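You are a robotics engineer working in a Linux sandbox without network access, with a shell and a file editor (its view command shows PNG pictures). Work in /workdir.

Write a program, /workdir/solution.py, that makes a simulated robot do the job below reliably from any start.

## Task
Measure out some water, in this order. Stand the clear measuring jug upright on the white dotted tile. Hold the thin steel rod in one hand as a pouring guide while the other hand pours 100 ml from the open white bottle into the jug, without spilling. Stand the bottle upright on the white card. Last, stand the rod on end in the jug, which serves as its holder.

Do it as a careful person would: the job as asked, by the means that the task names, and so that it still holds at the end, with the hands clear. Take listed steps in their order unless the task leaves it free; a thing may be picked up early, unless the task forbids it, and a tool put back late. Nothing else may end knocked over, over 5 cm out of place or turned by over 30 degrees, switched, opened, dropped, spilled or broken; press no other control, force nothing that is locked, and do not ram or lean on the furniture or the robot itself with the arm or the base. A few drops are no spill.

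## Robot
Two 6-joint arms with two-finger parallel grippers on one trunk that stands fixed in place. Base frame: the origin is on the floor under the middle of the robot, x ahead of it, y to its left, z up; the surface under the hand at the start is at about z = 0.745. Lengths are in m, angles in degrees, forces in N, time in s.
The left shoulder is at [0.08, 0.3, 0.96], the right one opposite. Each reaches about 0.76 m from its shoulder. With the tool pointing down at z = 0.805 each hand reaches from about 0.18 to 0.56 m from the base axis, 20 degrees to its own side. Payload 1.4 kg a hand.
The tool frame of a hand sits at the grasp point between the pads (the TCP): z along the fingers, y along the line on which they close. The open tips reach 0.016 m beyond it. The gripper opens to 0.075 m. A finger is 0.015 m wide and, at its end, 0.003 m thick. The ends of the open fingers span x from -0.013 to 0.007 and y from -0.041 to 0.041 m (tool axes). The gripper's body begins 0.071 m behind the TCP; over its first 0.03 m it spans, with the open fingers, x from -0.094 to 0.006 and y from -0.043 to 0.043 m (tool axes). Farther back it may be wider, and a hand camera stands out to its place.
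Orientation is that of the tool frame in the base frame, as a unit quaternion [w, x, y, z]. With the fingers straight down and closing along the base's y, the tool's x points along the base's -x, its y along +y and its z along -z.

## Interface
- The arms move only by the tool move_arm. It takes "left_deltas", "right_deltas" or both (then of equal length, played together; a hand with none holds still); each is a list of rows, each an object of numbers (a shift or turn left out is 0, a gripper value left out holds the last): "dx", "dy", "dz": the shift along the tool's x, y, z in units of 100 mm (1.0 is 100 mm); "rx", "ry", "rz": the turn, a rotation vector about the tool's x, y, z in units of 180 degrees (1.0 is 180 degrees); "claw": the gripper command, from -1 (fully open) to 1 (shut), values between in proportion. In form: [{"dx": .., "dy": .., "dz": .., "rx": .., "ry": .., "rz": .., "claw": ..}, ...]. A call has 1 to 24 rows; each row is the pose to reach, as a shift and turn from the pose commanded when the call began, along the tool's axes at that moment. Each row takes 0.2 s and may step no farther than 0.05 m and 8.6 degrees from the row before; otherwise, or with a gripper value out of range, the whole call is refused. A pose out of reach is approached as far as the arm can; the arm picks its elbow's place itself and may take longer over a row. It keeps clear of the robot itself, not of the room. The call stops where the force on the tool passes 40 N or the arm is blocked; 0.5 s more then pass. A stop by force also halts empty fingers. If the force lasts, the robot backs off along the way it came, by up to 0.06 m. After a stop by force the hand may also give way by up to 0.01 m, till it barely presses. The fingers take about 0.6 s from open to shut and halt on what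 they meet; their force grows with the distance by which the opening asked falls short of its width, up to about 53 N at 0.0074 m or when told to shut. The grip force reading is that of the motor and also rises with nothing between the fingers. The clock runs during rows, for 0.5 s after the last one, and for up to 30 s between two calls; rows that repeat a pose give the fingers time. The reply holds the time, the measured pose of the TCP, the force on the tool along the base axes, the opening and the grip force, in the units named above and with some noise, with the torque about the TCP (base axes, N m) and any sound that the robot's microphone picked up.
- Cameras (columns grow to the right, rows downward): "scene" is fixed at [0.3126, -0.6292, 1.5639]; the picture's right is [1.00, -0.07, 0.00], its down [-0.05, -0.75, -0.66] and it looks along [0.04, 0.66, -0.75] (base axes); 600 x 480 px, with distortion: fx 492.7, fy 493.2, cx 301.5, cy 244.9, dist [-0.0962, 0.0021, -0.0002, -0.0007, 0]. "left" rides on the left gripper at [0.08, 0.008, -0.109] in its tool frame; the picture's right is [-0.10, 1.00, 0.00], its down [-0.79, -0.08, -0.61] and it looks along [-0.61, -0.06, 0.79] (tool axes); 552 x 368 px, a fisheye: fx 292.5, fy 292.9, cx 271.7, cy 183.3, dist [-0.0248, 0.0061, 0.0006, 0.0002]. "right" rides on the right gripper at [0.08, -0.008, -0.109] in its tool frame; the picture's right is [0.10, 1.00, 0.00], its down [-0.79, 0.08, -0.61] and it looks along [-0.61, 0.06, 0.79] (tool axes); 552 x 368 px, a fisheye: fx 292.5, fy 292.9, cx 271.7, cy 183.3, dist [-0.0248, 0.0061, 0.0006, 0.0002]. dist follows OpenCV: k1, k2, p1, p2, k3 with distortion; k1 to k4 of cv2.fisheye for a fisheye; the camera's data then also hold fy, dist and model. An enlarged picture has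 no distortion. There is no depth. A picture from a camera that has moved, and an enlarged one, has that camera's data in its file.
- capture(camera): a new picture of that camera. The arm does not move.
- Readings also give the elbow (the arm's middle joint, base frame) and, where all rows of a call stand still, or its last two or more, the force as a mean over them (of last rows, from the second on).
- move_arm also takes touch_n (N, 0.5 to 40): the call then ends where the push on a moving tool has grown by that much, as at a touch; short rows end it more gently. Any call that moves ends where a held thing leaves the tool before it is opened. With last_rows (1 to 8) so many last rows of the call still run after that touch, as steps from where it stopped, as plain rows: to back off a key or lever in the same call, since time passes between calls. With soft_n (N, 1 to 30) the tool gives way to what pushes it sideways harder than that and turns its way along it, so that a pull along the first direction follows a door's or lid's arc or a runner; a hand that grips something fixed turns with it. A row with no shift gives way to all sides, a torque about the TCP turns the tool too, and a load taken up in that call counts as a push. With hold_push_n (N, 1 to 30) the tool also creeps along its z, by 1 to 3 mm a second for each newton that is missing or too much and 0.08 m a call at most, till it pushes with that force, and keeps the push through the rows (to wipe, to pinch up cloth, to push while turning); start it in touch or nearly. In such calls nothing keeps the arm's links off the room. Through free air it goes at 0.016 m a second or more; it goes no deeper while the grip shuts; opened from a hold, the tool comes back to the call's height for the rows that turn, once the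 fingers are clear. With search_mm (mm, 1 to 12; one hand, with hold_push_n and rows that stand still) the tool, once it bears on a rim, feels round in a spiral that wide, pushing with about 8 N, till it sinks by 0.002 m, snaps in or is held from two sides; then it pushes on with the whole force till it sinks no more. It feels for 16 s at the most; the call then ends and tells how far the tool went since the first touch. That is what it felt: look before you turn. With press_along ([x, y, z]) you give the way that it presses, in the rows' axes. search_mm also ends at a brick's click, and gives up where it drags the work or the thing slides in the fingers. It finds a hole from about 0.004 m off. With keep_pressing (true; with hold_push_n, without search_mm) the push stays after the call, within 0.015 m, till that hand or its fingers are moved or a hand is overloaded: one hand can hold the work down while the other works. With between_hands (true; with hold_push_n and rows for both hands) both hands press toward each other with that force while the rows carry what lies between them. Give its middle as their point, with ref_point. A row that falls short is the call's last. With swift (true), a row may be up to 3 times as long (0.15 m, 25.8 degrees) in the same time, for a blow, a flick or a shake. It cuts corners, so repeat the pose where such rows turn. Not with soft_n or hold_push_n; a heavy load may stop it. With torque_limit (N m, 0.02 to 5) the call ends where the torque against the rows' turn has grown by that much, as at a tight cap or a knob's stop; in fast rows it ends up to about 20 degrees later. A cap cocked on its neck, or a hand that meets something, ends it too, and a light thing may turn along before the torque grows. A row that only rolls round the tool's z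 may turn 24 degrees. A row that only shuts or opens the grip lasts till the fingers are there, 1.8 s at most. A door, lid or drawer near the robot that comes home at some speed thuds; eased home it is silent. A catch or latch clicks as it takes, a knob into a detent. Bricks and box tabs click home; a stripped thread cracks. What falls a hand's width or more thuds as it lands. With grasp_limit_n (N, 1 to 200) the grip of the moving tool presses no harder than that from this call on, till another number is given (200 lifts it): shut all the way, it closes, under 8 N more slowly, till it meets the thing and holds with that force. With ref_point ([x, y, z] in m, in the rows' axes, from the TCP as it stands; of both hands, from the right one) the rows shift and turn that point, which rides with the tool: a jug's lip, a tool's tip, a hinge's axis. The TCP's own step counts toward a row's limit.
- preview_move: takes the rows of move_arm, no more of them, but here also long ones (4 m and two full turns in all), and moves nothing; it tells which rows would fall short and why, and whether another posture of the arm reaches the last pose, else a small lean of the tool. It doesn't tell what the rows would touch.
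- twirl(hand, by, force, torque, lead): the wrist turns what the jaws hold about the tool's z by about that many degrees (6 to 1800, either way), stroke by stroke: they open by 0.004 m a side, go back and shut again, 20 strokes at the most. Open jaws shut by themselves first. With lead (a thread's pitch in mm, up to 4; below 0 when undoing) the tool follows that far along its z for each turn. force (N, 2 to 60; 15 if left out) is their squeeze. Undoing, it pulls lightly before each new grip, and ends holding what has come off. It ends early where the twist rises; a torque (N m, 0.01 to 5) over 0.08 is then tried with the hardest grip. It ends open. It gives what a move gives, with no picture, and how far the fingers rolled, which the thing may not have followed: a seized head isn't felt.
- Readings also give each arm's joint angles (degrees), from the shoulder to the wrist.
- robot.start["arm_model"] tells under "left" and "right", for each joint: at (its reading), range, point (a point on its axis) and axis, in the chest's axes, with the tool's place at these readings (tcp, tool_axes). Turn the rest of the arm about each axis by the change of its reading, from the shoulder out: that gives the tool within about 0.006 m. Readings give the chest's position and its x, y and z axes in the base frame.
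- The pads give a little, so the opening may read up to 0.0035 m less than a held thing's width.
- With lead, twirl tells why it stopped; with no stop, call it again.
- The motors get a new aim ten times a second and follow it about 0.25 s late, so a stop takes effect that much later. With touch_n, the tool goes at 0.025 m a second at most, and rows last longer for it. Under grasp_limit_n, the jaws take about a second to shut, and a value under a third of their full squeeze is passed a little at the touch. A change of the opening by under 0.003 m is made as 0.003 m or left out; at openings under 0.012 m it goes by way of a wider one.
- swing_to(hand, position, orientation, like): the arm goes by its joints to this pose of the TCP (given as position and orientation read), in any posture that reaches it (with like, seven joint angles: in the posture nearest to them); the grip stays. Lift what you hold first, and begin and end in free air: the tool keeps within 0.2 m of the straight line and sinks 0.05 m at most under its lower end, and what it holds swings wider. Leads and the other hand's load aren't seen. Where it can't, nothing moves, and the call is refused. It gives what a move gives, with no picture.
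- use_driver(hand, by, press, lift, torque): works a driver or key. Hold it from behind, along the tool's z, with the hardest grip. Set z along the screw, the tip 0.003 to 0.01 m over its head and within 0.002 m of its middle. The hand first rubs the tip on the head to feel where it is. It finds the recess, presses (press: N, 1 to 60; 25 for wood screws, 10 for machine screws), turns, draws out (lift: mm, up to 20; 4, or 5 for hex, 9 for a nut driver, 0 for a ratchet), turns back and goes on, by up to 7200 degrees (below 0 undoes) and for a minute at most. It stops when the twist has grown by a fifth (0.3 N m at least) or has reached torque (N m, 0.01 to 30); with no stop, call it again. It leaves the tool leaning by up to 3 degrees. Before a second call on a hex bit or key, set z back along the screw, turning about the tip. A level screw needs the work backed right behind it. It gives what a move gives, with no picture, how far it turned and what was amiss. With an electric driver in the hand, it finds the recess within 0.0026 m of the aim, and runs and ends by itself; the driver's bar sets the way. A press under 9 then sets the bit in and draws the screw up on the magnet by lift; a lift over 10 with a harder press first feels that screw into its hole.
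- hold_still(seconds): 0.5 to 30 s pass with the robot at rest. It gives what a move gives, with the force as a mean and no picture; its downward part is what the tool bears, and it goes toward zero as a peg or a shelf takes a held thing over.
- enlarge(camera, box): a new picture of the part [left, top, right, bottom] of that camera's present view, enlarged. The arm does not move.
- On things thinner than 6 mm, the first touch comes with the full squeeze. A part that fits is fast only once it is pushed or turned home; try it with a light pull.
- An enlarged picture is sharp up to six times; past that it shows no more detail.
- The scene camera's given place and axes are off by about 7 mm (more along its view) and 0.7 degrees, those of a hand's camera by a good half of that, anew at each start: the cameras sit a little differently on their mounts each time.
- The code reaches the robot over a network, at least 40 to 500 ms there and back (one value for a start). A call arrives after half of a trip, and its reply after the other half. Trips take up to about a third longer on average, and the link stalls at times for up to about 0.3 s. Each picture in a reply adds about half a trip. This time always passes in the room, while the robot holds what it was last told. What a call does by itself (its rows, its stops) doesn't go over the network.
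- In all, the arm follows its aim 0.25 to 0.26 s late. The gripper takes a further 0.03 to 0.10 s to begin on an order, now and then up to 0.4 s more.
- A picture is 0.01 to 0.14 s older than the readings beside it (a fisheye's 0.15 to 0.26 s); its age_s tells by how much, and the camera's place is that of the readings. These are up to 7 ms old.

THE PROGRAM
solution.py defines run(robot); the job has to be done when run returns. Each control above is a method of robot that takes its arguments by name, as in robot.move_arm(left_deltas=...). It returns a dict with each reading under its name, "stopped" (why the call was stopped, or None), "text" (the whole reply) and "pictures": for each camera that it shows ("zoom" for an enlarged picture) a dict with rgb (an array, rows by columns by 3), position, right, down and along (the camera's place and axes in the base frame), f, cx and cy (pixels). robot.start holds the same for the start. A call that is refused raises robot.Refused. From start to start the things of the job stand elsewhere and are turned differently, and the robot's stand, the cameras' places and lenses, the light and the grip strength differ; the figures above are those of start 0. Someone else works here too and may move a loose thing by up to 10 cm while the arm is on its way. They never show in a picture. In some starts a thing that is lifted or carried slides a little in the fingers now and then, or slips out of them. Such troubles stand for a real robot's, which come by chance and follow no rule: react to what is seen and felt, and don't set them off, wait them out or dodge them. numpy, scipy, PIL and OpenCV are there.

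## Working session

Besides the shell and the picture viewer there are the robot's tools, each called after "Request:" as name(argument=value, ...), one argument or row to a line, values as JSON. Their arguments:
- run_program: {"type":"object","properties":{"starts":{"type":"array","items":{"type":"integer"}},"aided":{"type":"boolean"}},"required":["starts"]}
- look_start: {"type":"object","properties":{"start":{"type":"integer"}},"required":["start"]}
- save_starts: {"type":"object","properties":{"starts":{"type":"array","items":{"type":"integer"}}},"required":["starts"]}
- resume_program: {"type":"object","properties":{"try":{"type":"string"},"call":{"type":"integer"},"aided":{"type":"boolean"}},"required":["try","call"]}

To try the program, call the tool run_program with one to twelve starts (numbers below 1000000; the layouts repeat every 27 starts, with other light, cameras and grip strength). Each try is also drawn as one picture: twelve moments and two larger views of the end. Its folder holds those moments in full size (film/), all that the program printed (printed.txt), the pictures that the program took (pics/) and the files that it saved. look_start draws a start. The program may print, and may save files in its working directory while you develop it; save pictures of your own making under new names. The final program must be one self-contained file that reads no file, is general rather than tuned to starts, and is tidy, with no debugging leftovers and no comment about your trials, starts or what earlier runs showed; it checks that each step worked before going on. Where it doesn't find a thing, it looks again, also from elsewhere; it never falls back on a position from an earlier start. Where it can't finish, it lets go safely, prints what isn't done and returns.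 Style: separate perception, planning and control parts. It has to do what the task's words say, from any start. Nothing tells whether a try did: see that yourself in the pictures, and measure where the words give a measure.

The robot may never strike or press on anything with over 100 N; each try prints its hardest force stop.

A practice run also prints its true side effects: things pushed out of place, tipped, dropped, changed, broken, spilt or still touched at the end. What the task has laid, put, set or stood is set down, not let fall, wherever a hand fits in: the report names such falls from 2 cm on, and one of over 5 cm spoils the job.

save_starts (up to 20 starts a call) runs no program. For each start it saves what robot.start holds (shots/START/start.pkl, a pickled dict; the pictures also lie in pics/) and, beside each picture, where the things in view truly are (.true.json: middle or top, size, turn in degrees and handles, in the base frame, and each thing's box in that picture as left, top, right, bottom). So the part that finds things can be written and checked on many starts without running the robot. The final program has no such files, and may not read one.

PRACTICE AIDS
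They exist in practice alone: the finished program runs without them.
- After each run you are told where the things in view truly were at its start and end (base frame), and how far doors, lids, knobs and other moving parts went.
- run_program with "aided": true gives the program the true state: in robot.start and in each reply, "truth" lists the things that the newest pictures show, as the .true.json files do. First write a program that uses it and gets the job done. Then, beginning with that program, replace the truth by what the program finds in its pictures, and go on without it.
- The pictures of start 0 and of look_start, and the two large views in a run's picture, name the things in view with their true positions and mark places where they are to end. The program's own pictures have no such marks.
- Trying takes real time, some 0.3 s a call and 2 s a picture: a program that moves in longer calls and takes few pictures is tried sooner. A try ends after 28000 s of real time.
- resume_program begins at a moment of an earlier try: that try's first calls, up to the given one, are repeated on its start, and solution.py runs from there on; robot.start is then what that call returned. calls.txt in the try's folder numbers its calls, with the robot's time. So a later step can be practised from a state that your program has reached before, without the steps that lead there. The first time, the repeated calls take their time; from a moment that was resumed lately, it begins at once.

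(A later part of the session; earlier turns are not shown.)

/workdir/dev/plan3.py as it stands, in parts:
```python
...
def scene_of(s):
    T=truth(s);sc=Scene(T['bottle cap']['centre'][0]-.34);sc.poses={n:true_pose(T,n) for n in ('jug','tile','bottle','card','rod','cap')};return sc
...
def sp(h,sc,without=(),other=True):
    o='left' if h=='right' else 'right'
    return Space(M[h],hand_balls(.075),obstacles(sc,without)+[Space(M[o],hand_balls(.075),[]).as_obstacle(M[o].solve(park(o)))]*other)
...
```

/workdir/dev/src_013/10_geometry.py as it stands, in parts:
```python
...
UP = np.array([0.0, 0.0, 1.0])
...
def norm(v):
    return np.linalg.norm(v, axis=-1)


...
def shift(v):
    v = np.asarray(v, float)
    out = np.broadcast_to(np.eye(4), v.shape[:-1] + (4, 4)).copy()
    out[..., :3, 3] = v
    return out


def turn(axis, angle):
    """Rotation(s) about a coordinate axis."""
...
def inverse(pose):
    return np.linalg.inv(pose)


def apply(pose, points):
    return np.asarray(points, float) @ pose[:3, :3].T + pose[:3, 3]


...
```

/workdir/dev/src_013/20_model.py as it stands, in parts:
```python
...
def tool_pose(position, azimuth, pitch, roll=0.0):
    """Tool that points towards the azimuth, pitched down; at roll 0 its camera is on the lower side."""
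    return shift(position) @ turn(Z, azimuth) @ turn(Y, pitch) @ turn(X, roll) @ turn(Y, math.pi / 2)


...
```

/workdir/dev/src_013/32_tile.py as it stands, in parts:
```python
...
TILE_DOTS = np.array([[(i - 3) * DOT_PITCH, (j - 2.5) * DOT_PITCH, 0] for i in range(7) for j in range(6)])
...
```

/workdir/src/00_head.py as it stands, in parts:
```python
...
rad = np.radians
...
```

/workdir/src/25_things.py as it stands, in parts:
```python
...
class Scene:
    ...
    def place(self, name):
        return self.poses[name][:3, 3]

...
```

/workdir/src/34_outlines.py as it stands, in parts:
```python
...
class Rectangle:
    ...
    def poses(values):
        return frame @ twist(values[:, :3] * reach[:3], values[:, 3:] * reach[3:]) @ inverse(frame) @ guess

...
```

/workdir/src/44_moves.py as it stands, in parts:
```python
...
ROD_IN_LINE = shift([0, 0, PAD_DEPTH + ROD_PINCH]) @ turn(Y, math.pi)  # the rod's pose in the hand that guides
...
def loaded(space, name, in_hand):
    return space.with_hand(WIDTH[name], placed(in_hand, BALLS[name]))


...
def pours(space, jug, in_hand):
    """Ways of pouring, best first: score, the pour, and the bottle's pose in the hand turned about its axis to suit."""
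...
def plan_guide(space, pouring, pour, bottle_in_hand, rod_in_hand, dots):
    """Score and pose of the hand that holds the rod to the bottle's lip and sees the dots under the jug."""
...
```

```bash
cd /workdir && cat src/30_views.py src/32_tile.py src/34_outlines.py src/36_finding.py
```

```text
# ======================================================================================
# Perception: pictures
# ======================================================================================

def gripper_outlines(gap):
    """Convex pieces of the gripper that its own camera sees, in the tool frame."""
    pieces = [[(x, y, z) for x in (-0.094, 0.006) for y in (-0.047, 0.047) for z in (-0.1, -0.069)]]
    for side in (-1, 1):
        shape = [(0.006, 0, 0.016), (-0.008, 0, 0.016), (0.006, 0.005, 0.016), (0.006, 0.011, -0.012),
                 (0.006, 0.027, -0.048), (0.006, 0.028, -0.07), (0.006, -0.001, -0.07), (-0.05, -0.001, -0.04)]
        pieces.append([(x, side * (gap / 2 + y), z) for x, y, z in shape])
    return [np.array(piece) for piece in pieces]


class View:
    """A picture from a hand's camera, with the camera's true pose."""

    def __init__(self, picture, model, gap):
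        self.rgb = picture["rgb"]
        self.size = np.array(self.rgb.shape[1::-1])
        self.focal = np.array([picture["f"], picture.get("fy", picture["f"])])
        self.centre = np.array([picture["cx"], picture["cy"]])
        self.fisheye = np.array(picture["dist"], float) if picture.get("model") == "fisheye" else None
        self.model, self.gap, self.fields = model, gap, {}
        self.read_tool = camera_pose(picture) @ inverse(model.read_mount)
        self.locate()

    def locate(self):
        self.tool = self.model.tool(self.model.true_joints(self.read_tool))
        self.pose = self.tool @ self.model.mount
        self.eye = self.pose[:3, 3]
        self.free = np.ones(self.rgb.shape[:2], np.uint8)
        for piece in gripper_outlines(self.gap):
            self.hide(apply(self.tool, piece), 0.002)

    def hide(self, points, margin=0.0):
        """Mark the convex outline of these points as not to be used."""
        pixels = self.project(points)
        if np.isfinite(pixels).all():
            outline = cv2.convexHull(np.clip(pixels, -5000, 5000).astype(np.int32))
            width = round(2 * margin * self.focal[0] / norm(points.mean(0) - self.eye))
            cv2.fillConvexPoly(self.free, outline, 0)
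            cv2.polylines(self.free, [outline], True, 0, max(1, min(width, 100)))

    def project(self, points):
        local = (np.asarray(points, float) - self.eye) @ self.pose[:3, :3]
        if self.fisheye is None:
            scale = 1 / np.where(local[..., 2] > 0.005, local[..., 2], np.nan)
        else:
            off_axis = norm(local[..., :2]) + 1e-12
            angle = np.arctan2(off_axis, local[..., 2])
            scale = angle * np.polyval([*self.fisheye[::-1], 1], np.minimum(angle, 1.6) ** 2) / off_axis
        return self.centre + self.focal * local[..., :2] * scale[..., None]

    def normalised(self, pixels):
        flat = (np.asarray(pixels, float).reshape(-1, 2) - self.centre) / self.focal
        if self.fisheye is None:
            return flat
        return cv2.fisheye.undistortPoints(flat[:, None], np.eye(3), self.fisheye)[:, 0]

    def rays(self, pixels):
        flat = self.normalised(pixels)
        return unit(np.c_[flat, np.ones(len(flat))] @ self.pose[:3, :3].T)

    def on_level(self, pixels, height):
        rays = self.rays(pixels)
        return self.eye + rays * ((height - self.eye[2]) / rays[:, 2:])

    def usable(self, pixels):
        inside = ((pixels >= 1) & (pixels <= self.size - 2)).all(-1)
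        if self.fisheye is not None:
            inside &= norm(pixels - self.centre) < 1.02 * self.focal[0]
        index = np.where(inside[..., None], pixels + 0.5, 0).astype(int)
        return inside & (self.free[index[..., 1], index[..., 0]] > 0)

    def box_round(self, points):
        """Square part of this picture that holds the points, as far as they are in it."""
        pixels = np.clip(self.project(points), 0, self.size)
        low, high = np.nanmin(pixels, 0), np.nanmax(pixels, 0)
        side = int(np.clip((high - low).max(), self.size[0] / 6, self.size[1]))
        corner = np.clip((low + high - side) / 2, 0, self.size - side).astype(int)
        return [int(v) for v in (*corner, *(corner + side))]


def camera_pose(picture):
    pose = shift(picture["position"])
    pose[:3, :3] = Rotation.from_matrix(np.array([picture["right"], picture["down"], picture["along"]]).T).as_matrix()
    return pose


def sample(image, pixels):
    """Bilinear look-up in an image at an array of pixel positions."""
    flat = np.nan_to_num(pixels, nan=-1.0).astype(np.float32).reshape(-1, 2)
    count = len(flat)
    flat = np.pad(flat, ((0, -count % 1024), (0, 0))).reshape(-1, 1024, 2)
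    values = cv2.remap(image, flat, None, cv2.INTER_LINEAR, borderMode=cv2.BORDER_REPLICATE)
    return values.reshape((-1,) + image.shape[2:])[:count].reshape(pixels.shape[:-1] + image.shape[2:])


def blur(image, sigma):
    return cv2.GaussianBlur(image, (0, 0), sigma)


def grey(view):
    return view.rgb.astype(np.float32).mean(2)


# ======================================================================================
# Perception: the tile
# ======================================================================================

DOT_PITCH, DOT_RADIUS = 0.012, 0.0023
TILE_DOTS = np.array([[(i - 3) * DOT_PITCH, (j - 2.5) * DOT_PITCH, 0] for i in range(7) for j in range(6)])
TILE_MIDDLE = np.array([0, -0.0085, 0])  # from the middle of the dots, towards the lettering


def dark_spots(view, near, reach=0.12, step=0.0005):
    """Places, level with the tile's top, of spots that look like its dots."""
    points = sheet(shift([near[0], near[1], TILE_TOP]), reach, step)
    pixels = view.project(points)
    light = blur(np.log(sample(grey(view), pixels) + 10), 0.7 * DOT_RADIUS / step)
    xx, yy, xy = (cv2.Sobel(light, cv2.CV_32F, *order, scale=0.25) for order in ((2, 0), (0, 2), (1, 1)))
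    strength = ((xx + yy) / 2 - np.hypot((xx - yy) / 2, xy)) * (DOT_RADIUS / step) ** 2
    peaks = (strength == cv2.dilate(strength, np.ones((13, 13)))) & (strength > 0.03) & view.usable(pixels)
    return points[peaks][np.argsort(-strength[peaks])[:150]]


def dot_lattice(spots):
    """Places of all of TILE_DOTS, up to a half turn, if enough of the spots lie in that pattern."""
    places = spots[:, :2]
    apart = norm(places[:, None] - places)
    for seed in np.argsort(np.abs(np.sort(apart, 1)[:, 1:5] - DOT_PITCH).sum(1))[:15]:
        steps = places[np.argsort(apart[seed])[1:5]] - places[seed]
        areas = steps[0, 0] * steps[:, 1] - steps[0, 1] * steps[:, 0]
        if not 0.6 < areas.max() / DOT_PITCH ** 2 < 1.6:
            continue
        cells = (places - places[seed]) @ np.linalg.inv(np.array([steps[0], steps[areas.argmax()]]))
        for reach, slack in ((1, 0.25), (2, 0.25), (3, 0.15), (6, 0.12), (6, 0.1)):
            whole = np.round(cells)
            fits = (np.abs(cells - whole).max(1) < slack) & (np.abs(whole).max(1) <= reach)
            mapping = cv2.findHomography(places[fits], whole[fits])[0] if fits.sum() >= 6 else None
            if mapping is None:
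                break
            cells = cv2.perspectiveTransform(places[None], mapping)[0]
        else:
            pattern = TILE_DOTS[:, :2] / DOT_PITCH + [3, 2.5]
            trials = np.array([turned + [i, j] for turned in (pattern, pattern[:, ::-1] * [-1, 1])
                               for i in range(-6, 7) for j in range(-6, 7)])
            counts = (norm(trials[:, :, None] - whole[fits]) < 0.1).any(2).sum(1)
            second, best = np.argsort(counts)[-2:]
            if counts[best] >= max(30, counts[second] + 3):
                found = cv2.perspectiveTransform(trials[best][None], np.linalg.inv(mapping))[0]
                return np.c_[found, spots[0, 2] + 0 * found[:, 0]]
    return None


def dot_offsets(image, pixels_of):
    """How far each dot lies from where it is expected, and how dark it is against the tile.

    pixels_of gives the pixels at which points in the frame of the dots are expected.
    """
    window = sheet(np.eye(4), 0.0048, 0.0003).reshape(-1, 3)
    window = window[norm(window) < 0.0048]
    rim = norm(window) > 0.0038
    plane = np.c_[window[:, :2], np.ones(len(window))]
    light = sample(image, pixels_of(TILE_DOTS[:, None] + window))
    dark = 1 - light / np.maximum(light[:, rim] @ np.linalg.pinv(plane[rim]).T @ plane.T, 1)
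    depth = np.percentile(dark, 93, axis=1, keepdims=True)
    weight = np.clip(dark / np.maximum(depth, 1e-3), 0.25, 0.75) - 0.25 + 1e-9
    offsets = weight @ window / weight.sum(1, keepdims=True)
    inside = norm(window - offsets[:, None]) < DOT_RADIUS
    is_round = np.abs(2 * weight - inside).sum(1) < 0.5 * inside.sum(1)
    return offsets, np.where(is_round, depth[:, 0], 0)


def pose_from_dots(view, dots, pixels):
    flat = view.normalised(pixels)
    _, spin, way = cv2.solvePnP(dots, flat, np.eye(3), None, flags=cv2.SOLVEPNP_IPPE)
    spin, way = cv2.solvePnPRefineLM(dots, flat, np.eye(3), None, spin, way)
    return view.pose @ twist(spin.ravel(), way.ravel())


def find_dots(view, near):
    """Pose of the tile's dots, up to a half turn, or None."""
    spots = dark_spots(view, near)
    dots = dot_lattice(spots) if len(spots) >= 30 else None
    if dots is None:
        return None
    pose, image = pose_from_dots(view, TILE_DOTS, view.project(dots)), grey(view)
    for slack in (0.001, 0.0004, 0.00025):
        offsets, depth = dot_offsets(image, lambda points: view.project(apply(pose, points)))
        pixels = view.project(apply(pose, TILE_DOTS + offsets))
        good = (depth > 0.05) & (norm(offsets) < slack) & view.usable(pixels)
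        if good.sum() < 28:
            return None
        pose = pose_from_dots(view, TILE_DOTS[good], pixels[good])
    return pose


def lettering_evidence(view, dots):
    """Positive if the tile reaches farther beyond its dots on the side of TILE_MIDDLE than on the other."""
    strips = np.array([[(x, y, 0) for x in np.linspace(-0.04, 0.04, 17)] for y in (-0.055, 0.055)])
    light = np.median(sample(grey(view), view.project(apply(dots, strips))), 1)
    return math.log((light[0] + 1) / (light[1] + 1))


def tile_from_dots(dots, views, before=None):
    """Pose of the tile's top, given that of its dots up to a half turn, and perhaps where it was before."""
    dots = shift([*dots[:2, 3], TILE_TOP]) @ turn(Z, yaw_of(dots))
    evidence = sum(np.clip(lettering_evidence(view, dots), -0.5, 0.5) for view in views)
    if before is not None and norm(apply(before, -TILE_MIDDLE) - dots[:3, 3]) < 0.006:
        evidence += 2 * before[:3, 0] @ dots[:3, 0]
    return dots @ turn(Z, 0.0 if evidence > 0 else math.pi) @ shift(TILE_MIDDLE)


# ======================================================================================
# Perception: matching the outlines of round things
# ======================================================================================

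def edge_field(view, spread):
    """Direction of the edges as a doubled angle, faint edges counting almost as much as strong ones."""
    if spread not in view.fields:
        light = blur(np.log(grey(view) + 12), 1.0 if view.fisheye is not None else 1.5)
        dx, dy = cv2.Scharr(light, cv2.CV_32F, 1, 0), cv2.Scharr(light, cv2.CV_32F, 0, 1)
        power = dx * dx + dy * dy
        noise = 10 * np.percentile(power[view.free > 0], 35) + 1e-6
        view.fields[spread] = blur(np.dstack([dx * dx - dy * dy, 2 * dx * dy]) / (power + noise)[..., None], spread)
    return view.fields[spread]


@dataclass
class Lathe:
    """A thing that is round about its z axis."""
    sides: tuple  # straight stretches of its outline: radius, height, radius, height, number of points
    rims: tuple = ()  # circles: radius, height, number of points, whether the far half shows too

    def outline(self, eyes):
        """Points (n, m, 3) on the outline seen from these places, and the outline's direction there."""
        distance, azimuth = norm(eyes[:, :2])[:, None], np.arctan2(eyes[:, 1], eyes[:, 0])[:, None]
        points, tangents = [], []
        for r0, z0, r1, z1, count in self.sides:
            slope, share = (r1 - r0) / (z1 - z0), (np.arange(count) + 0.5)[:, None] / count
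            half = np.arccos(np.clip((r0 + slope * (eyes[:, 2:] - z0)) / distance, -1, 1))
            for out in (heading(azimuth - half), heading(azimuth + half)):
                points.append((r0 + share * (r1 - r0)) * out + (z0 + share * (z1 - z0)) * UP)
                tangents.append(np.broadcast_to(slope * out + UP, points[-1].shape))
        for radius, height, count, whole in self.rims:
            angles = azimuth + ((np.arange(count) + 0.5) / count - 0.5) * (2 * math.pi if whole else rad(140))
            points.append(radius * heading(angles) + height * UP)
            tangents.append(heading(angles + math.pi / 2))
        return np.concatenate(points, 1), np.concatenate(tangents, 1)


@dataclass
class Rectangle:
    half: np.ndarray

    def outline(self, eyes):
        corners = np.array([(1, 1, 0), (-1, 1, 0), (-1, -1, 0), (1, -1, 0)]) * [*self.half, 0]
        sides = np.roll(corners, -1, 0) - corners
        points = (corners + np.linspace(0.05, 0.95, 12)[:, None, None] * sides).reshape(-1, 3)
        return np.tile(points, (len(eyes), 1, 1)), np.tile(unit(sides), (len(eyes), 12, 1))


def edge_match(view, points, tangents, blur_size):
    """For each row of points: the summed agreement with the picture's edges, and how many points show."""
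    pixels = view.project(points)
    along = np.nan_to_num(unit(view.project(points + 0.001 * tangents) - pixels))
    spread = blur_size * view.focal[0] / norm(points.reshape(-1, 3).mean(0) - view.eye)
    edges = sample(edge_field(view, max(0.5, 2 ** (round(2 * math.log2(spread)) / 2))), pixels)
    match = edges[..., 0] * (along[..., 1] ** 2 - along[..., 0] ** 2) - edges[..., 1] * 2 * along[..., 0] * along[..., 1]
    shows = view.usable(pixels)
    return (match * shows).sum(-1), shows.sum(-1)


def outline_score(shape, poses, views, blur_size):
    """Mean agreement of the pictures with the shape at each of the poses; what is hidden counts against it."""
    total, shown = 0.0, 0
    for view in views:
        turns, places = poses[:, :3, :3], poses[:, :3, 3]
        points, tangents = shape.outline(((view.eye - places)[:, None] @ turns)[:, 0])
        back = np.swapaxes(turns, 1, 2)
        match, count = edge_match(view, points @ back + places[:, None], tangents @ back, blur_size)
        total, shown = total + match, shown + count
    return total / (shown + 0.25 * points.shape[1] * math.sqrt(len(views)))


def fit(shape, views, guess, reach, frame=None, caution=0.004):
    """The pose near the guess at which the shape matches the pictures best, and how well it does.

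    reach tells how far it may turn about, and shift along, the axes of the frame; going that far costs the caution.
    """
    frame = shift(guess[:3, 3]) if frame is None else frame
    reach = np.array(reach, float)
    count = 40 + 12 * np.count_nonzero(reach) ** 2

    def poses(values):
        return frame @ twist(values[:, :3] * reach[:3], values[:, 3:] * reach[3:]) @ inverse(frame) @ guess

    middle, spread = np.zeros(6), 0.3 * np.eye(6)
    for blur_size in np.geomspace(max(0.001, reach[3:].max() / 4), 0.0005, 11):
        trials = RANDOM.multivariate_normal(middle, spread, count)
        scores = outline_score(shape, poses(trials), views, blur_size) - caution * (trials ** 2).sum(1)
        best = trials[np.argsort(-scores)[:count // 8]]
        middle, spread = best.mean(0), 0.25 * spread + 0.9 * np.cov(best.T)
    pose = poses(middle[None])
    return pose[0], outline_score(shape, pose, views, 0.0007)[0]


# ======================================================================================
# Perception: finding the things on the bench
# ======================================================================================

SHAPES = {
    "jug": Lathe(((JUG_FOOT, 0, JUG_RIM - 0.0005, JUG_HEIGHT, 14),),
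                 ((JUG_RIM - 0.0005, JUG_HEIGHT + 0.0005, 24, True), (0.0475, 0.0045, 12, True), (0.05, 0.001, 6, False))),
    "bottle": Lathe(((BOTTLE_RADIUS, 0.01, BOTTLE_RADIUS, 0.124, 10), (0.032, 0.131, 0.018, 0.158, 4)),
                    (*((BOTTLE_RADIUS, height, 8, False) for height in (0.004, 0.038, 0.103, 0.113)),
                     (0.0177, 0.1705, 5, False), (0.0137, BOTTLE_HEIGHT, 10, True))),
    "rod": Lathe(((ROD_FOOT, 0.001, ROD_FOOT, 0.022, 6), (ROD_FOOT, 0.022, ROD_RADIUS, 0.03, 3),
                  (ROD_RADIUS, 0.03, ROD_RADIUS, 0.148, 16)), ((ROD_FOOT, 0, 10, True), (0.005, ROD_LENGTH, 6, True))),
    "card": Rectangle(CARD_HALF),
}
JUG_HANDLE = ((Lathe(((0.0058, 0.03, 0.0072, 0.12, 14),)), shift([0.0945, 0, 0]), 0.75),
              (Lathe(((0.008, 0.063, 0.008, 0.085, 5),)), shift([0, 0, 0.133]) @ turn(Y, math.pi / 2), 0.25))
JUG_SCALE = rad(-83)
GOOD_MATCH = {"jug": 0.2, "bottle": 0.3, "rod": 0.3, "card": 0.4}


class Map:
    """A grid of points on the bench, and what the pictures show there."""

    def __init__(self, low, high, step):
        x, y = np.meshgrid(np.arange(low[0], high[0], step), np.arange(low[1], high[1], step), indexing="ij")
        self.points, self.step = np.stack([x, y, BENCH + 0 * x], -1), step

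    def layers(self, views, height=0.0):
        """For each view: the logarithm of its colours on the grid, levelled, and where they can be used."""
        for view in views:
            pixels = view.project(self.points + height * UP)
            colour, usable = np.log(sample(view.rgb.astype(np.float32), pixels) + 12), view.usable(pixels)
            if usable.any():
                yield colour - np.median(colour[usable], 0), usable

    def colours(self, views, height=0.0):
        """The median over the views, which leaves out what stands above the bench."""
        stack = np.sort([np.where(usable[..., None], colour, np.inf) for colour, usable in self.layers(views, height)], 0)
        middle = np.maximum(np.isfinite(stack).sum(0) - 1, 0) // 2
        return np.nan_to_num(np.take_along_axis(stack, middle[None], 0)[0], posinf=0.0)

    def bar(self, yaw, half_length, half_width):
        """Filter that takes the mean over a turned rectangle."""
        points = np.abs(sheet(turn(Z, -yaw), 0.11, self.step)[..., :2])
        return np.clip(([half_length, half_width] - points) / self.step + 0.5, 0, 1).prod(-1).T

    def mean(self, image, weights):
        return cv2.filter2D(image.astype(np.float32), -1, weights / weights.sum(), borderType=cv2.BORDER_CONSTANT)

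    def apart_from(self, scene, names):
        radii = {"tile": 0.065, "card": 0.05, "bottle": 0.05, "jug": 0.05, "cap": 0.03}
        clear = np.ones(self.points.shape[:2], bool)
        for name in set(names) & set(scene.poses):
            clear &= norm(self.points[..., :2] - scene.place(name)[:2]) > radii[name]
        return clear

    def peaks(self, score, count, apart=0.04):
        """Grid indices of the best places, some way from each other."""
        score = score.copy()
        for _ in range(count):
            index = np.unravel_index(score.argmax(), score.shape)
            yield index
            score[norm(self.points - self.points[index]) < apart] = -np.inf


def bench_map(scene, step):
    return Map((scene.bench_edge, -0.42), (scene.bench_edge + BENCH_DEPTH + 0.02, 0.55), step)


def find_bench_edge(views):
    """Where the dark floor gives way to the bench, or None."""
    area = Map((0.12, -0.15), (0.5, 0.35), 0.004)
    profile = np.median(area.colours(views).mean(2), 1)
    rise = profile[6:] - profile[:-6]
    return area.points[3 + round(np.mean(np.flatnonzero(rise > 0.9 * rise.max()))), 0, 0] if rise.max() > 0.2 else None


def white_patches(views, scene, count):
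    """Places where the tile may be."""
    area = bench_map(scene, 0.005)
    light = area.colours(views, TILE_TOP - BENCH).mean(2)
    return [area.points[index] for index in area.peaks(blur(light, 4) - blur(light, 12), count, 0.09)]


def find_cap(views, scene):
    area = bench_map(scene, 0.004)
    colour = area.colours(views, 0.01)
    blue = blur(colour[..., 2] - colour[..., 0], 2) * area.apart_from(scene, ["bottle"])
    return shift(area.points[next(area.peaks(blue, 1))]) if blue.max() > 0.5 else None


def card_guesses(name, area, views, scene):
    yaws = rad(np.arange(0, 180, 10))
    light = area.colours(views).mean(2)
    scores = []
    for yaw in yaws:
        inner, outer = area.bar(yaw, *CARD_HALF), area.bar(yaw, *(CARD_HALF + 0.012))
        scores.append(area.mean(light, inner) - area.mean(light, outer - inner))
    scores = np.array(scores) * area.apart_from(scene, ["tile"])
    return [raised(shift(area.points[i, j]), CARD_TOP - BENCH) @ turn(Z, yaws[scores[:, i, j].argmax()])
            for i, j in area.peaks(scores.max(0), 2)]


def rod_guesses(name, area, views, scene):
    yaws = rad(np.arange(0, 180, 5))
    edges, weight = 0.0, 1.0
    for colour, usable in area.layers(views, 0.005):
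        light = blur(colour.mean(2), 0.7)
        dx, dy = np.gradient(light)
        usable = cv2.erode(usable.astype(np.uint8), np.ones((5, 5)))
        edges = edges + usable * (dx + 1j * dy) ** 2 / (dx * dx + dy * dy + 0.03 ** 2)
        weight = weight + usable
    edges = edges / weight * area.apart_from(scene, ["tile", "bottle"])
    if "card" in scene.poses:
        edges *= (np.abs(apply(inverse(scene["card"]), area.points)[..., :2]) > CARD_HALF + 0.008).any(-1)
    scores = []
    for yaw in yaws:
        along = -(edges * np.exp(-2j * yaw)).real
        inner, outer = area.bar(yaw, ROD_LENGTH / 2, 0.007), area.bar(yaw, ROD_LENGTH / 2 + 0.03, 0.007)
        scores.append(area.mean(along, inner) - 0.8 * area.mean(along, outer - inner))
    scores = np.array(scores)
    return [lying_rod(area.points[i, j], yaws[scores[:, i, j].argmax()]) for i, j in area.peaks(scores.max(0), 3)]


def standing_guesses(name, area, views, scene):
    clear = area.apart_from(scene, ["tile", "bottle", "card"] if name == "jug" else ["tile"])
    scores = np.zeros(clear.shape)
    scores[clear] = outline_score(SHAPES[name], shift(area.points[clear]), views, 0.0025)
    return [shift(area.points[index]) for index in area.peaks(scores, 2)]


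def scale_marks(views, pose, yaws):
    """How much red print shows on the jug's wall towards each of the yaws."""
    angles, heights = np.meshgrid(yaws, np.arange(0.012, 0.128, 0.001))
    points = apply(pose, jug_radius(heights)[..., None] * heading(angles) + heights[..., None] * UP)
    total, count = 0.0, 0.5
    for view in views:
        colour = np.log(view.rgb.astype(np.float32) + 12)
        red = blur(colour[..., 0] - colour[..., 1], 0.8)
        marks = np.clip(red - blur(red, 0.008 * view.focal[0] / norm(pose[:3, 3] - view.eye)) - 0.05, 0, 0.1)
        pixels = view.project(points)
        facing = (unit(view.eye - points) * (heading(angles) @ pose[:3, :3].T)).sum(-1)
        weight = view.usable(pixels) * np.clip(4 * facing, 0, 1)
        total, count = total + weight * sample(marks, pixels), count + weight
    return ndimage.gaussian_filter1d((total / count).mean(0), len(yaws) / 24, mode="wrap")


def jug_turn(views, pose):
    """The jug's pose turned about its axis to match its handle and scale, and its lead over other turns."""
    yaws = rad(np.arange(0, 360, 1.5))
    turned = pose @ turn(Z, yaws)
    scores = sum(share * outline_score(part, turned @ offset, views, 0.001) for part, offset, share in JUG_HANDLE)
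    scores = scores + np.minimum(40 * scale_marks(views, pose, yaws + JUG_SCALE), 0.2)
    others = np.abs(wrap(yaws - yaws[scores.argmax()])) > rad(30)
    return turned[scores.argmax()], scores.max() - scores[others].max()


def refit(name, views, guess, reach):
    """Fit a thing that stands or lies on a level top; returns its pose and how well it matches."""
    if name != "rod":
        return fit(SHAPES[name], views, guess, [0, 0, 12 * reach * (name == "card"), reach, reach, 0])
    middle, yaw = middle_of(name, guess), math.atan2(guess[1, 2], guess[0, 2])
    frame = shift(middle) @ turn(Z, yaw)
    return max((fit(SHAPES[name], views, lying_rod(middle, way), [0, 0, 8 * reach, 1.5 * reach, reach / 2, 0], frame)
                for way in (yaw, yaw + math.pi)), key=lambda found: found[1])


def find(name, views, scene):
    """The best match for a thing, round where it was last seen or else anywhere: its pose and how well it matches."""
    area, guesses = bench_map(scene, {"rod": 0.002, "card": 0.004}.get(name, 0.006)), []
    if name in scene.poses:
        near, reach = middle_of(name, scene[name]), 0.13 if name in ("jug", "bottle") else 0.22
        area = Map(np.maximum(near - reach, area.points[0, 0]), np.minimum(near + reach, area.points[-1, -1]), area.step)
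        guesses.append(scene[name])
    wide = [view for view in views if view.fisheye is not None]
    guesses += {"rod": rod_guesses, "card": card_guesses}.get(name, standing_guesses)(name, area, wide, scene)
    return max((refit(name, views[::1 + len(views) // 12], guess, 0.01) for guess in guesses), key=lambda found: found[1])


def still_there(name, views, scene):
    """Whether the views bear out the place where a thing was last seen."""
    match = refit(name, views, scene[name], 0.003)[1]
    rival, rival_match = find(name, views, scene)
    return match > 0.7 * GOOD_MATCH[name] and (rival_match < match + 0.04 or apart(name, rival, scene[name]) < 0.01)


# How far a held thing may have turned and shifted about the pads; y is the line on which they close, z the thing's axis.
PLAY_IN_HAND = {"jug": [0.04, 0.08, 0.2, 0.004, 0.003, 0.008], "bottle": [0.02, 0.1, 0, 0.005, 0.002, 0.008],
                "rod": [0.03, 0.3, 0, 0.003, 0.002, 0.008]}


def find_in_hand(name, views, tool, guess):
    """Pose of a held thing in the tool frame, and how well it matches."""
    play, slides = np.array(PLAY_IN_HAND[name]), np.array([0, 0, -0.008, -0.016, -0.026, 0.008])
    if name == "rod" and len({view.model for view in views}) == 1:
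        play[[3, 5]], slides = 0, slides[:2]  # the hand's own camera looks along the rod
    pose = tool @ guess
    frame = shift(apply(tool, PAD_DEPTH * UP))
    frame[:3, 2], frame[:3, 0] = pose[:3, 2], unit(np.cross(tool[:3, 1], pose[:3, 2]))
    frame[:3, 1] = np.cross(frame[:3, 2], frame[:3, 0])
    fits = [fit(SHAPES[name], views, pose @ shift(slide * UP), play, frame, 0.015) for slide in slides]
    found, match = max(fits, key=lambda entry: entry[1] - 2 * apart(name, entry[0], pose))
    return inverse(tool) @ found, match


def find_rod_in_jug(views, jug, guess):
    """The best match for a rod that stands on the jug's floor: its pose and how well it matches."""
    lean, bearing, out, veer = grid(rad(np.arange(0, 38, 4)), rad(np.arange(0, 360, 10)), np.arange(0, 0.04, 0.006),
                                    rad(np.arange(0, 360, 20)))
    rods = leaning_rod(jug[:3, 3] + out[:, None] * heading(bearing + veer), bearing, lean)
    reach = norm((rods[:, :3, 3] + ROD_LENGTH * rods[:, :3, 2] - jug[:3, 3])[:, :2])
    rods = rods[(lean == 0) | (np.abs(reach - JUG_RIM + 0.009) < 0.005)]
    best = np.argsort(-outline_score(SHAPES["rod"], rods, views, 0.002))[:3]
    return max((fit(SHAPES["rod"], views, rod, [0.08, 0.08, 0, 0.008, 0.008, 0]) for rod in [guess, *rods[best]]),
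               key=lambda found: found[1])
```

```bash
cd /workdir; cat dev/plan3.py | head -60; cat dev/plan4.py; cat dev/plan5.py
```

```text
from lib import *
from common import truth
import time
def scene_of(s):
    T=truth(s);sc=Scene(T['bottle cap']['centre'][0]-.34);sc.poses={n:true_pose(T,n) for n in ('jug','tile','bottle','card','rod','cap')};return sc
_v=load('007')
M={h:[x.model for x in _v if x.model.name==h][0] for h in SIDES}
for m in M.values(): m.set_errors(np.zeros(18))
def park(h): return tool_pose([.27,.33*SIDES[h],1.0],-rad(20)*SIDES[h],rad(78))
def sp(h,sc,without=(),other=True):
    o='left' if h=='right' else 'right'
    return Space(M[h],hand_balls(.075),obstacles(sc,without)+[Space(M[o],hand_balls(.075),[]).as_obstacle(M[o].solve(park(o)))]*other)
if __name__=='__main__':
  for s in range(27):
    sc=scene_of(s);t=time.time()
    J={h:plan_jug_grasp(sp(h,sc,['jug']),sc['jug'],sc.place('tile')) for h in SIDES};out=[f"{h[0]}{J[h][0] if J[h] else 0:.1f}" for h in SIDES]
    h=max(J,key=lambda h:J[h][0] if J[h] else 0);g=J[h][1];_,tool,way=plan_set_down(sp(h,sc,['jug']),'jug',inverse(g),raised(sc['jug'],CARRY)@g,sc.place('tile'))
    sc.poses['jug']=tool@inverse(g);out+=[f"yaw{np.degrees(yaw_of(sc['jug'])):4.0f} n{len(way)} {time.time()-t:.1f}s"];t=time.time()
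    S=sp('left',sc,['rod']);R=plan_rod_raising(S,sc['rod'])
    if R is None:
        Q=plan_rod_shift(S,sc);out+=['shift',None if Q is None else f"{norm(difference(Q[0],Q[1])[1]):.2f} {np.degrees(norm(difference(Q[0],Q[1])[0])):.0f}"]
    out+=[f'{time.time()-t:.1f}s'];t=time.time()
    del sc.poses['rod']
    b=inverse(tool_pose([0,0,.08],0,rad(25)));S=sp('right',sc,['bottle'],False);P=pours(S,sc['jug'],b);out+=[len(P),f'{time.time()-t:.1f}s'];t=time.time()
    rod=shift([0,0,PAD_DEPTH+ROD_PINCH])@turn(Y,math.pi);dots=apply(sc['tile']@shift(-TILE_MIDDLE),TILE_DOTS);dots=dots[norm(dots-sc.place('jug'))<.04]
    F=[]
    for score,pour,bh in P[::2]:
        G=plan_guide(sp('left',sc,['bottle'],False),loaded(S,'bottle',bh),pour,bh,rod,dots)
        if G: F.append((score+G[0],score,pour,G))
    if F:
        _,score,pour,G=max(F,key=lambda f:f[0]);out+=[f'{len(F)} pour {score:.2f} b{np.degrees(pour.bearing):.0f} back{norm((pour.lip-sc.place("jug"))[:2]):.3f} seen {G[2]}/{len(dots)} slant {np.degrees(G[3]):.0f} veer {np.degrees(G[4]):.0f} room {G[5]:.3f}']
    Q=plan_rod_rest(sp('left',sc),sc['jug'],rod);out+=['rest',None if Q is None else f'{np.degrees(Q[1]):.0f} {Q[2]:.3f} {Q[3]:.3f}']
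    print(s,*out,f'{time.time()-t:.1f}s',flush=True)
from plan3 import *
def arm_ob(h,tool,gap,name=None,ih=None):
    s=Space(M[h],hand_balls(gap),[]);s=loaded(s,name,ih) if name else s
    return s.as_obstacle(M[h].solve(tool))
for s in (map(int,sys.argv[1:]) if len(sys.argv)>1 else range(27)):
    sc=scene_of(s);t=time.time();out=[]
    J={h:plan_jug_grasp(sp(h,sc,['jug']),sc['jug'],sc.place('tile')) for h in SIDES}
    h=max(J,key=lambda h:J[h][0]+.3*(h=='left') if J[h] else 0);g=J[h][1];_,tool,way=plan_set_down(sp(h,sc,['jug']),'jug',inverse(g),raised(sc['jug'],CARRY)@g,sc.place('tile'))
    sc.poses['jug']=tool@inverse(g);out+=[h[0]]
    S=sp('left',sc,['rod']);R=plan_rod_raising(S,sc['rod'])
    if R is None:
        Q=plan_rod_shift(S,sc);out+=['shift', 'FAIL' if Q is None else 'ok']
    del sc.poses['rod']
    S=sp('right',sc,['bottle']);T=plan_bottle_grasp(S,sc['bottle'],sc['jug'],sc.place('card'))
    if T is None: print(s,*out,'NO GRASP');continue
    b=inverse(T)@sc.poses.pop('bottle');out+=[f'grasp pitch {np.degrees(math.asin(-T[2,2])):.0f} h {T[2,3]-BENCH:.3f} {"up" if T[2,0]>0 else "dn"}']
    dots=apply(sc.dots(),TILE_DOTS);dots=dots[norm(dots-sc.place('jug'))<.04]
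    P=plan_pour(sp('left',sc,[],False),sp('right',sc,[],False),sc['jug'],b,ROD_IN_LINE,dots)
    if P is None: print(s,*out,'NO POUR');continue
    pour,b2,G=P;rod=G@ROD_IN_LINE;out+=[f'bearing {np.degrees(pour.bearing):.0f} slant {np.degrees(tilt_of(rod)):.0f}']
    L=loaded(sp('left',sc,[],False),'rod',ROD_IN_LINE);out+=[f'entry {L.room(line(G,backed(G,ROD_ENTRY))).min():.3f}']
    S=loaded(sp('right',sc,[],False),'bottle',b2).with_obstacles(arm_ob('left',backed(G,ROD_ENTRY),.011,'rod',ROD_IN_LINE))
    up=pour.bottle(0.)@inverse(b2);w=S.level_way(raised(T,CARRY),up);out+=['way',len(w) if w else 'FAIL']
    Q=plan_set_down(S,'bottle',b2,up,sc.place('card'));out+=['card',f'{Q[0]:.1f} {len(Q[2])}' if Q else 'FAIL']
    sc.poses['bottle']=shift(sc.place('card'))
    Q=plan_rod_rest(sp('left',sc),sc['jug'],ROD_IN_LINE)
    if Q is None: out+=['rest FAIL']
    else:
        a,r=np.array(Q)@ROD_IN_LINE;top=apply(r,[0,0,.143]);out+=[f'rest lean {np.degrees(tilt_of(r)):.0f}/{np.degrees(tilt_of(a)):.0f} gap {JUG_RIM-ROD_RADIUS-norm((top-sc.place("jug"))[:2]):.3f}']
    print(s,*out,f'{time.time()-t:.1f}s',flush=True)
from plan3 import *
for s in range(27):
    sc=scene_of(s);print(s,f'edge {sc.bench_edge:.2f}',*[f'{n} {middle_of(n,sc[n])[:2].round(2)}' for n in ('tile','bottle','card','jug','rod','cap')],f"rodyaw {np.degrees(math.atan2(sc['rod'][1,2],sc['rod'][0,2])):.0f}")
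for s in (4,12,16):
    sc=scene_of(s);sc.poses['jug']=shift(sc.place('tile'))@turn(Z,rad(150));S=sp('right',sc,['bottle']);yaws=rad(np.arange(-180,180,5))
    for pitch,height,roll in BOTTLE_GRASPS+((30,.1,0),(35,.085,0),(30,.08,0),(10,.1,180),(15,.07,180)):
        g=tool_pose(height*UP,0,rad(pitch),rad(roll));tools=shift(sc.place('bottle'))@turn(Z,yaws)@g
        room=S.with_hand(FULL_GAP).room_to_approach(tools,.07);r0=S.with_hand(FULL_GAP).room_to_approach(tools,.045)
        print(s,pitch,height,roll,f'room {room.max():.3f} short {r0.max():.3f} yaw {np.degrees(yaws[room.argmax()]):.0f} pours',len(pours(S,sc['jug'],inverse(g))))
```

```bash
cd /workdir/dev && python3 plan5.py 2>&1 | head -80
```

```text
0 edge 0.24 tile [ 0.32 -0.07] bottle [ 0.39 -0.19] card [ 0.52 -0.26] jug [ 0.58 -0.06] rod [0.36 0.17] cap [0.58 0.27] rodyaw 127
1 edge 0.29 tile [ 0.34 -0.  ] bottle [ 0.41 -0.14] card [ 0.59 -0.11] jug [0.59 0.13] rod [0.36 0.14] cap [0.63 0.32] rodyaw -64
2 edge 0.34 tile [ 0.42 -0.06] bottle [ 0.37 -0.21] card [ 0.63 -0.23] jug [0.7  0.14] rod [0.49 0.32] cap [0.68 0.32] rodyaw 129
3 edge 0.19 tile [ 0.26 -0.08] bottle [ 0.39 -0.22] card [ 0.53 -0.2 ] jug [0.47 0.03] rod [0.26 0.28] cap [0.53 0.32] rodyaw 164
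4 edge 0.24 tile [ 0.29 -0.02] bottle [ 0.28 -0.23] card [ 0.57 -0.24] jug [ 0.48 -0.05] rod [0.39 0.19] cap [0.58 0.27] rodyaw -70
5 edge 0.24 tile [ 0.34 -0.05] bottle [ 0.48 -0.2 ] card [ 0.59 -0.19] jug [0.57 0.06] rod [0.39 0.29] cap [0.58 0.32] rodyaw 0
6 edge 0.29 tile [ 0.45 -0.06] bottle [ 0.44 -0.22] card [ 0.64 -0.14] jug [0.56 0.15] rod [0.41 0.32] cap [0.63 0.32] rodyaw 113
7 edge 0.24 tile [ 0.38 -0.09] bottle [ 0.39 -0.29] card [ 0.55 -0.26] jug [0.6  0.06] rod [0.33 0.24] cap [0.58 0.27] rodyaw -43
8 edge 0.39 tile [ 0.47 -0.09] bottle [ 0.51 -0.28] card [ 0.76 -0.2 ] jug [0.69 0.06] rod [0.47 0.24] cap [0.73 0.27] rodyaw 145
9 edge 0.29 tile [ 0.36 -0.03] bottle [ 0.36 -0.21] card [ 0.51 -0.22] jug [ 0.65 -0.08] rod [0.48 0.25] cap [0.63 0.27] rodyaw -95
10 edge 0.29 tile [0.39 0.01] bottle [ 0.37 -0.18] card [ 0.6  -0.07] jug [0.63 0.19] rod [0.41 0.19] cap [0.63 0.37] rodyaw -24
11 edge 0.34 tile [ 0.42 -0.09] bottle [ 0.38 -0.24] card [ 0.61 -0.23] jug [0.68 0.2 ] rod [0.38 0.17] cap [0.68 0.32] rodyaw -114
12 edge 0.24 tile [ 0.38 -0.  ] bottle [ 0.29 -0.25] card [ 0.48 -0.19] jug [0.56 0.06] rod [0.33 0.18] cap [0.58 0.27] rodyaw -180
13 edge 0.24 tile [ 0.39 -0.08] bottle [ 0.38 -0.21] card [ 0.58 -0.26] jug [0.46 0.14] rod [0.34 0.28] cap [0.58 0.27] rodyaw -179
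14 edge 0.24 tile [0.33 0.11] bottle [ 0.39 -0.08] card [ 0.58 -0.17] jug [0.55 0.03] rod [0.34 0.29] cap [0.58 0.37] rodyaw -139
15 edge 0.19 tile [0.34 0.03] bottle [ 0.33 -0.12] card [ 0.51 -0.15] jug [0.5  0.13] rod [0.22 0.12] cap [0.53 0.37] rodyaw -96
16 edge 0.19 tile [ 0.3 -0.1] bottle [ 0.3  -0.29] card [ 0.53 -0.27] jug [ 0.47 -0.08] rod [0.38 0.11] cap [0.53 0.27] rodyaw -115
17 edge 0.29 tile [ 0.42 -0.12] bottle [ 0.38 -0.28] card [ 0.56 -0.16] jug [0.64 0.  ] rod [0.42 0.13] cap [0.63 0.27] rodyaw 87
18 edge 0.29 tile [0.45 0.02] bottle [ 0.37 -0.16] card [ 0.58 -0.16] jug [0.64 0.12] rod [0.37 0.18] cap [0.63 0.37] rodyaw -48
19 edge 0.24 tile [0.34 0.04] bottle [ 0.41 -0.24] card [ 0.52 -0.21] jug [0.57 0.15] rod [0.34 0.23] cap [0.58 0.32] rodyaw 108
20 edge 0.19 tile [0.34 0.05] bottle [ 0.29 -0.17] card [ 0.52 -0.03] jug [0.53 0.22] rod [0.28 0.22] cap [0.53 0.37] rodyaw -106
21 edge 0.29 tile [ 0.48 -0.14] bottle [ 0.5  -0.28] card [ 0.66 -0.22] jug [0.6 0.1] rod [0.46 0.25] cap [0.63 0.27] rodyaw 80
22 edge 0.24 tile [0.39 0.11] bottle [ 0.32 -0.23] card [ 0.49 -0.18] jug [ 0.55 -0.01] rod [0.4  0.27] cap [0.58 0.32] rodyaw 71
23 edge 0.24 tile [ 0.31 -0.03] bottle [ 0.47 -0.16] card [ 0.61 -0.14] jug [0.56 0.14] rod [0.4  0.13] cap [0.58 0.32] rodyaw 101
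24 edge 0.29 tile [0.41 0.03] bottle [ 0.37 -0.11] card [ 0.62 -0.08] jug [0.58 0.09] rod [0.5  0.29] cap [0.63 0.32] rodyaw -35
25 edge 0.19 tile [0.32 0.03] bottle [ 0.3  -0.17] card [ 0.48 -0.13] jug [0.52 0.11] rod [0.26 0.24] cap [0.53 0.32] rodyaw -81
26 edge 0.29 tile [ 0.39 -0.11] bottle [ 0.4  -0.24] card [ 0.6  -0.21] jug [0.63 0.08] rod [0.42 0.03] cap [0.63 0.27] rodyaw -179
4 25 0.08 0 room -0.026 short 0.008 yaw 60 pours 30
4 20 0.085 0 room -1.000 short -0.014 yaw -180 pours 30
4 30 0.09 0 room 0.002 short 0.016 yaw 70 pours 30
4 15 0.09 0 room -1.000 short -1.000 yaw -180 pours 29
4 40 0.085 0 room 0.028 short 0.031 yaw 75 pours 24
4 25 0.085 180 room 0.019 short 0.019 yaw 85 pours 22
4 35 0.08 180 room 0.030 short 0.030 yaw 105 pours 20
4 30 0.1 0 room 0.002 short 0.016 yaw 70 pours 28
4 35 0.085 0 room 0.013 short 0.026 yaw 75 pours 30
4 30 0.08 0 room 0.002 short 0.016 yaw 70 pours 30
4 10 0.1 180 room -0.007 short -0.006 yaw 70 pours 7
4 15 0.07 180 room -0.012 short -0.011 yaw 70 pours 28
12 25 0.08 0 room -0.034 short 0.008 yaw 55 pours 38
12 20 0.085 0 room -1.000 short -0.006 yaw -180 pours 40
12 30 0.09 0 room -0.001 short 0.019 yaw 65 pours 34
12 15 0.09 0 room -1.000 short -1.000 yaw -180 pours 41
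12 40 0.085 0 room 0.025 short 0.036 yaw 70 pours 28
12 25 0.085 180 room 0.019 short 0.019 yaw 80 pours 16
12 35 0.08 180 room 0.030 short 0.030 yaw 85 pours 22
12 30 0.1 0 room -0.001 short 0.019 yaw 65 pours 32
12 35 0.085 0 room 0.016 short 0.024 yaw 70 pours 30
12 30 0.08 0 room -0.001 short 0.019 yaw 65 pours 34
12 10 0.1 180 room -0.007 short -0.008 yaw 70 pours 0
12 15 0.07 180 room -0.011 short -0.011 yaw 65 pours 16
16 25 0.08 0 room -0.015 short -0.007 yaw 50 pours 32
16 20 0.085 0 room -1.000 short -0.020 yaw -180 pours 34
16 30 0.09 0 room -0.003 short 0.008 yaw 55 pours 33
16 15 0.09 0 room -1.000 short -0.030 yaw -180 pours 35
16 40 0.085 0 room 0.026 short 0.036 yaw 65 pours 28
16 25 0.085 180 room 0.019 short 0.019 yaw 80 pours 30
16 35 0.08 180 room 0.030 short 0.030 yaw 80 pours 27
16 30 0.1 0 room -0.003 short 0.008 yaw 55 pours 32
16 35 0.085 0 room 0.011 short 0.025 yaw 60 pours 32
16 30 0.08 0 room -0.003 short 0.008 yaw 55 pours 33
16 10 0.1 180 room -0.006 short -0.007 yaw 60 pours 23
16 15 0.07 180 room -0.012 short -0.012 yaw 60 pours 35
```

```bash
cd /workdir/dev && cat > plan6.py <<'EOF'
from plan3 import *
G=((25,.08,0),(30,.09,0),(30,.08,0),(35,.085,0),(35,.075,0),(40,.085,0),(40,.07,0),(25,.085,180),(35,.08,180),(15,.09,0))
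for s in map(int,sys.argv[1:]):
    sc=scene_of(s);sc.poses['jug']=shift(sc.place('tile'))@turn(Z,rad(150));del sc.poses['rod'],sc.poses['bottle']
    dots=apply(sc.dots(),TILE_DOTS);dots=dots[norm(dots-sc.place('jug'))<.04]
    out=[]
    for pitch,height,roll in G:
        g=tool_pose(height*UP,0,rad(pitch),rad(roll));t=time.time()
        L,R=sp('left',sc,[],False),sp('right',sc,[],False)
        P=pours(R,sc['jug'],inverse(g));n=0;best=0
        for score,pour,turned in P[:40]:
            gd=plan_guide(L,loaded(R,'bottle',turned),pour,turned,ROD_IN_LINE,dots)
            if gd: n+=1;best=max(best,score+gd[0])
        out.append(f'{pitch}/{height}/{roll}: {n}/{len(P)} {best:.1f}')
    print(s,' | '.join(out),flush=True)
EOF
(python3 plan6.py 4 12 21 > /tmp/a.txt 2>&1 &) ; python3 plan6.py 16 0 8 > /tmp/b.txt 2>&1; sleep 5; cat /tmp/a.txt /tmp/b.txt
```

```text
4 25/0.08/0: 21/30 4.0 | 30/0.09/0: 2/30 3.0 | 30/0.08/0: 11/30 3.7 | 35/0.085/0: 0/30 0.0 | 35/0.075/0: 5/28 3.0 | 40/0.085/0: 0/24 0.0 | 40/0.07/0: 4/26 2.9 | 25/0.085/180: 22/22 4.2 | 35/0.08/180: 19/20 4.1 | 15/0.09/0: 17/29 4.0
12 25/0.08/0: 10/38 4.0 | 30/0.09/0: 4/34 3.2 | 30/0.08/0: 8/34 3.7 | 35/0.085/0: 0/30 0.0 | 35/0.075/0: 3/31 3.1 | 40/0.085/0: 0/28 0.0 | 40/0.07/0: 2/26 2.9 | 25/0.085/180: 14/16 4.0 | 35/0.08/180: 16/22 4.0 | 15/0.09/0: 13/41 4.0
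21 25/0.08/0: 2/50 3.7 | 30/0.09/0: 0/44 0.0 | 30/0.08/0: 1/44 3.1 | 35/0.085/0: 0/44 0.0 | 35/0.075/0: 1/43 3.0 | 40/0.085/0: 0/37 0.0 | 40/0.07/0: 2/38 2.9 | 25/0.085/180: 12/35 4.0 | 35/0.08/180: 10/33 3.7 | 15/0.09/0: 6/54 4.0
16 25/0.08/0: 13/32 4.0 | 30/0.09/0: 3/33 2.8 | 30/0.08/0: 7/33 3.7 | 35/0.085/0: 0/32 0.0 | 35/0.075/0: 4/31 3.1 | 40/0.085/0: 0/28 0.0 | 40/0.07/0: 4/29 3.3 | 25/0.085/180: 28/30 4.1 | 35/0.08/180: 24/27 4.1 | 15/0.09/0: 16/35 4.0
0 25/0.08/0: 16/33 4.0 | 30/0.09/0: 3/34 3.0 | 30/0.08/0: 8/33 3.7 | 35/0.085/0: 0/32 0.0 | 35/0.075/0: 5/32 3.1 | 40/0.085/0: 0/29 0.0 | 40/0.07/0: 3/28 3.3 | 25/0.085/180: 27/28 4.2 | 35/0.08/180: 24/26 4.1 | 15/0.09/0: 18/32 4.0
8 25/0.08/0: 13/44 4.0 | 30/0.09/0: 0/42 0.0 | 30/0.08/0: 7/44 3.7 | 35/0.085/0: 0/38 0.0 | 35/0.075/0: 6/38 3.3 | 40/0.085/0: 0/36 0.0 | 40/0.07/0: 8/38 3.7 | 25/0.085/180: 22/31 4.1 | 35/0.08/180: 14/29 4.0 | 15/0.09/0: 14/50 4.0
```

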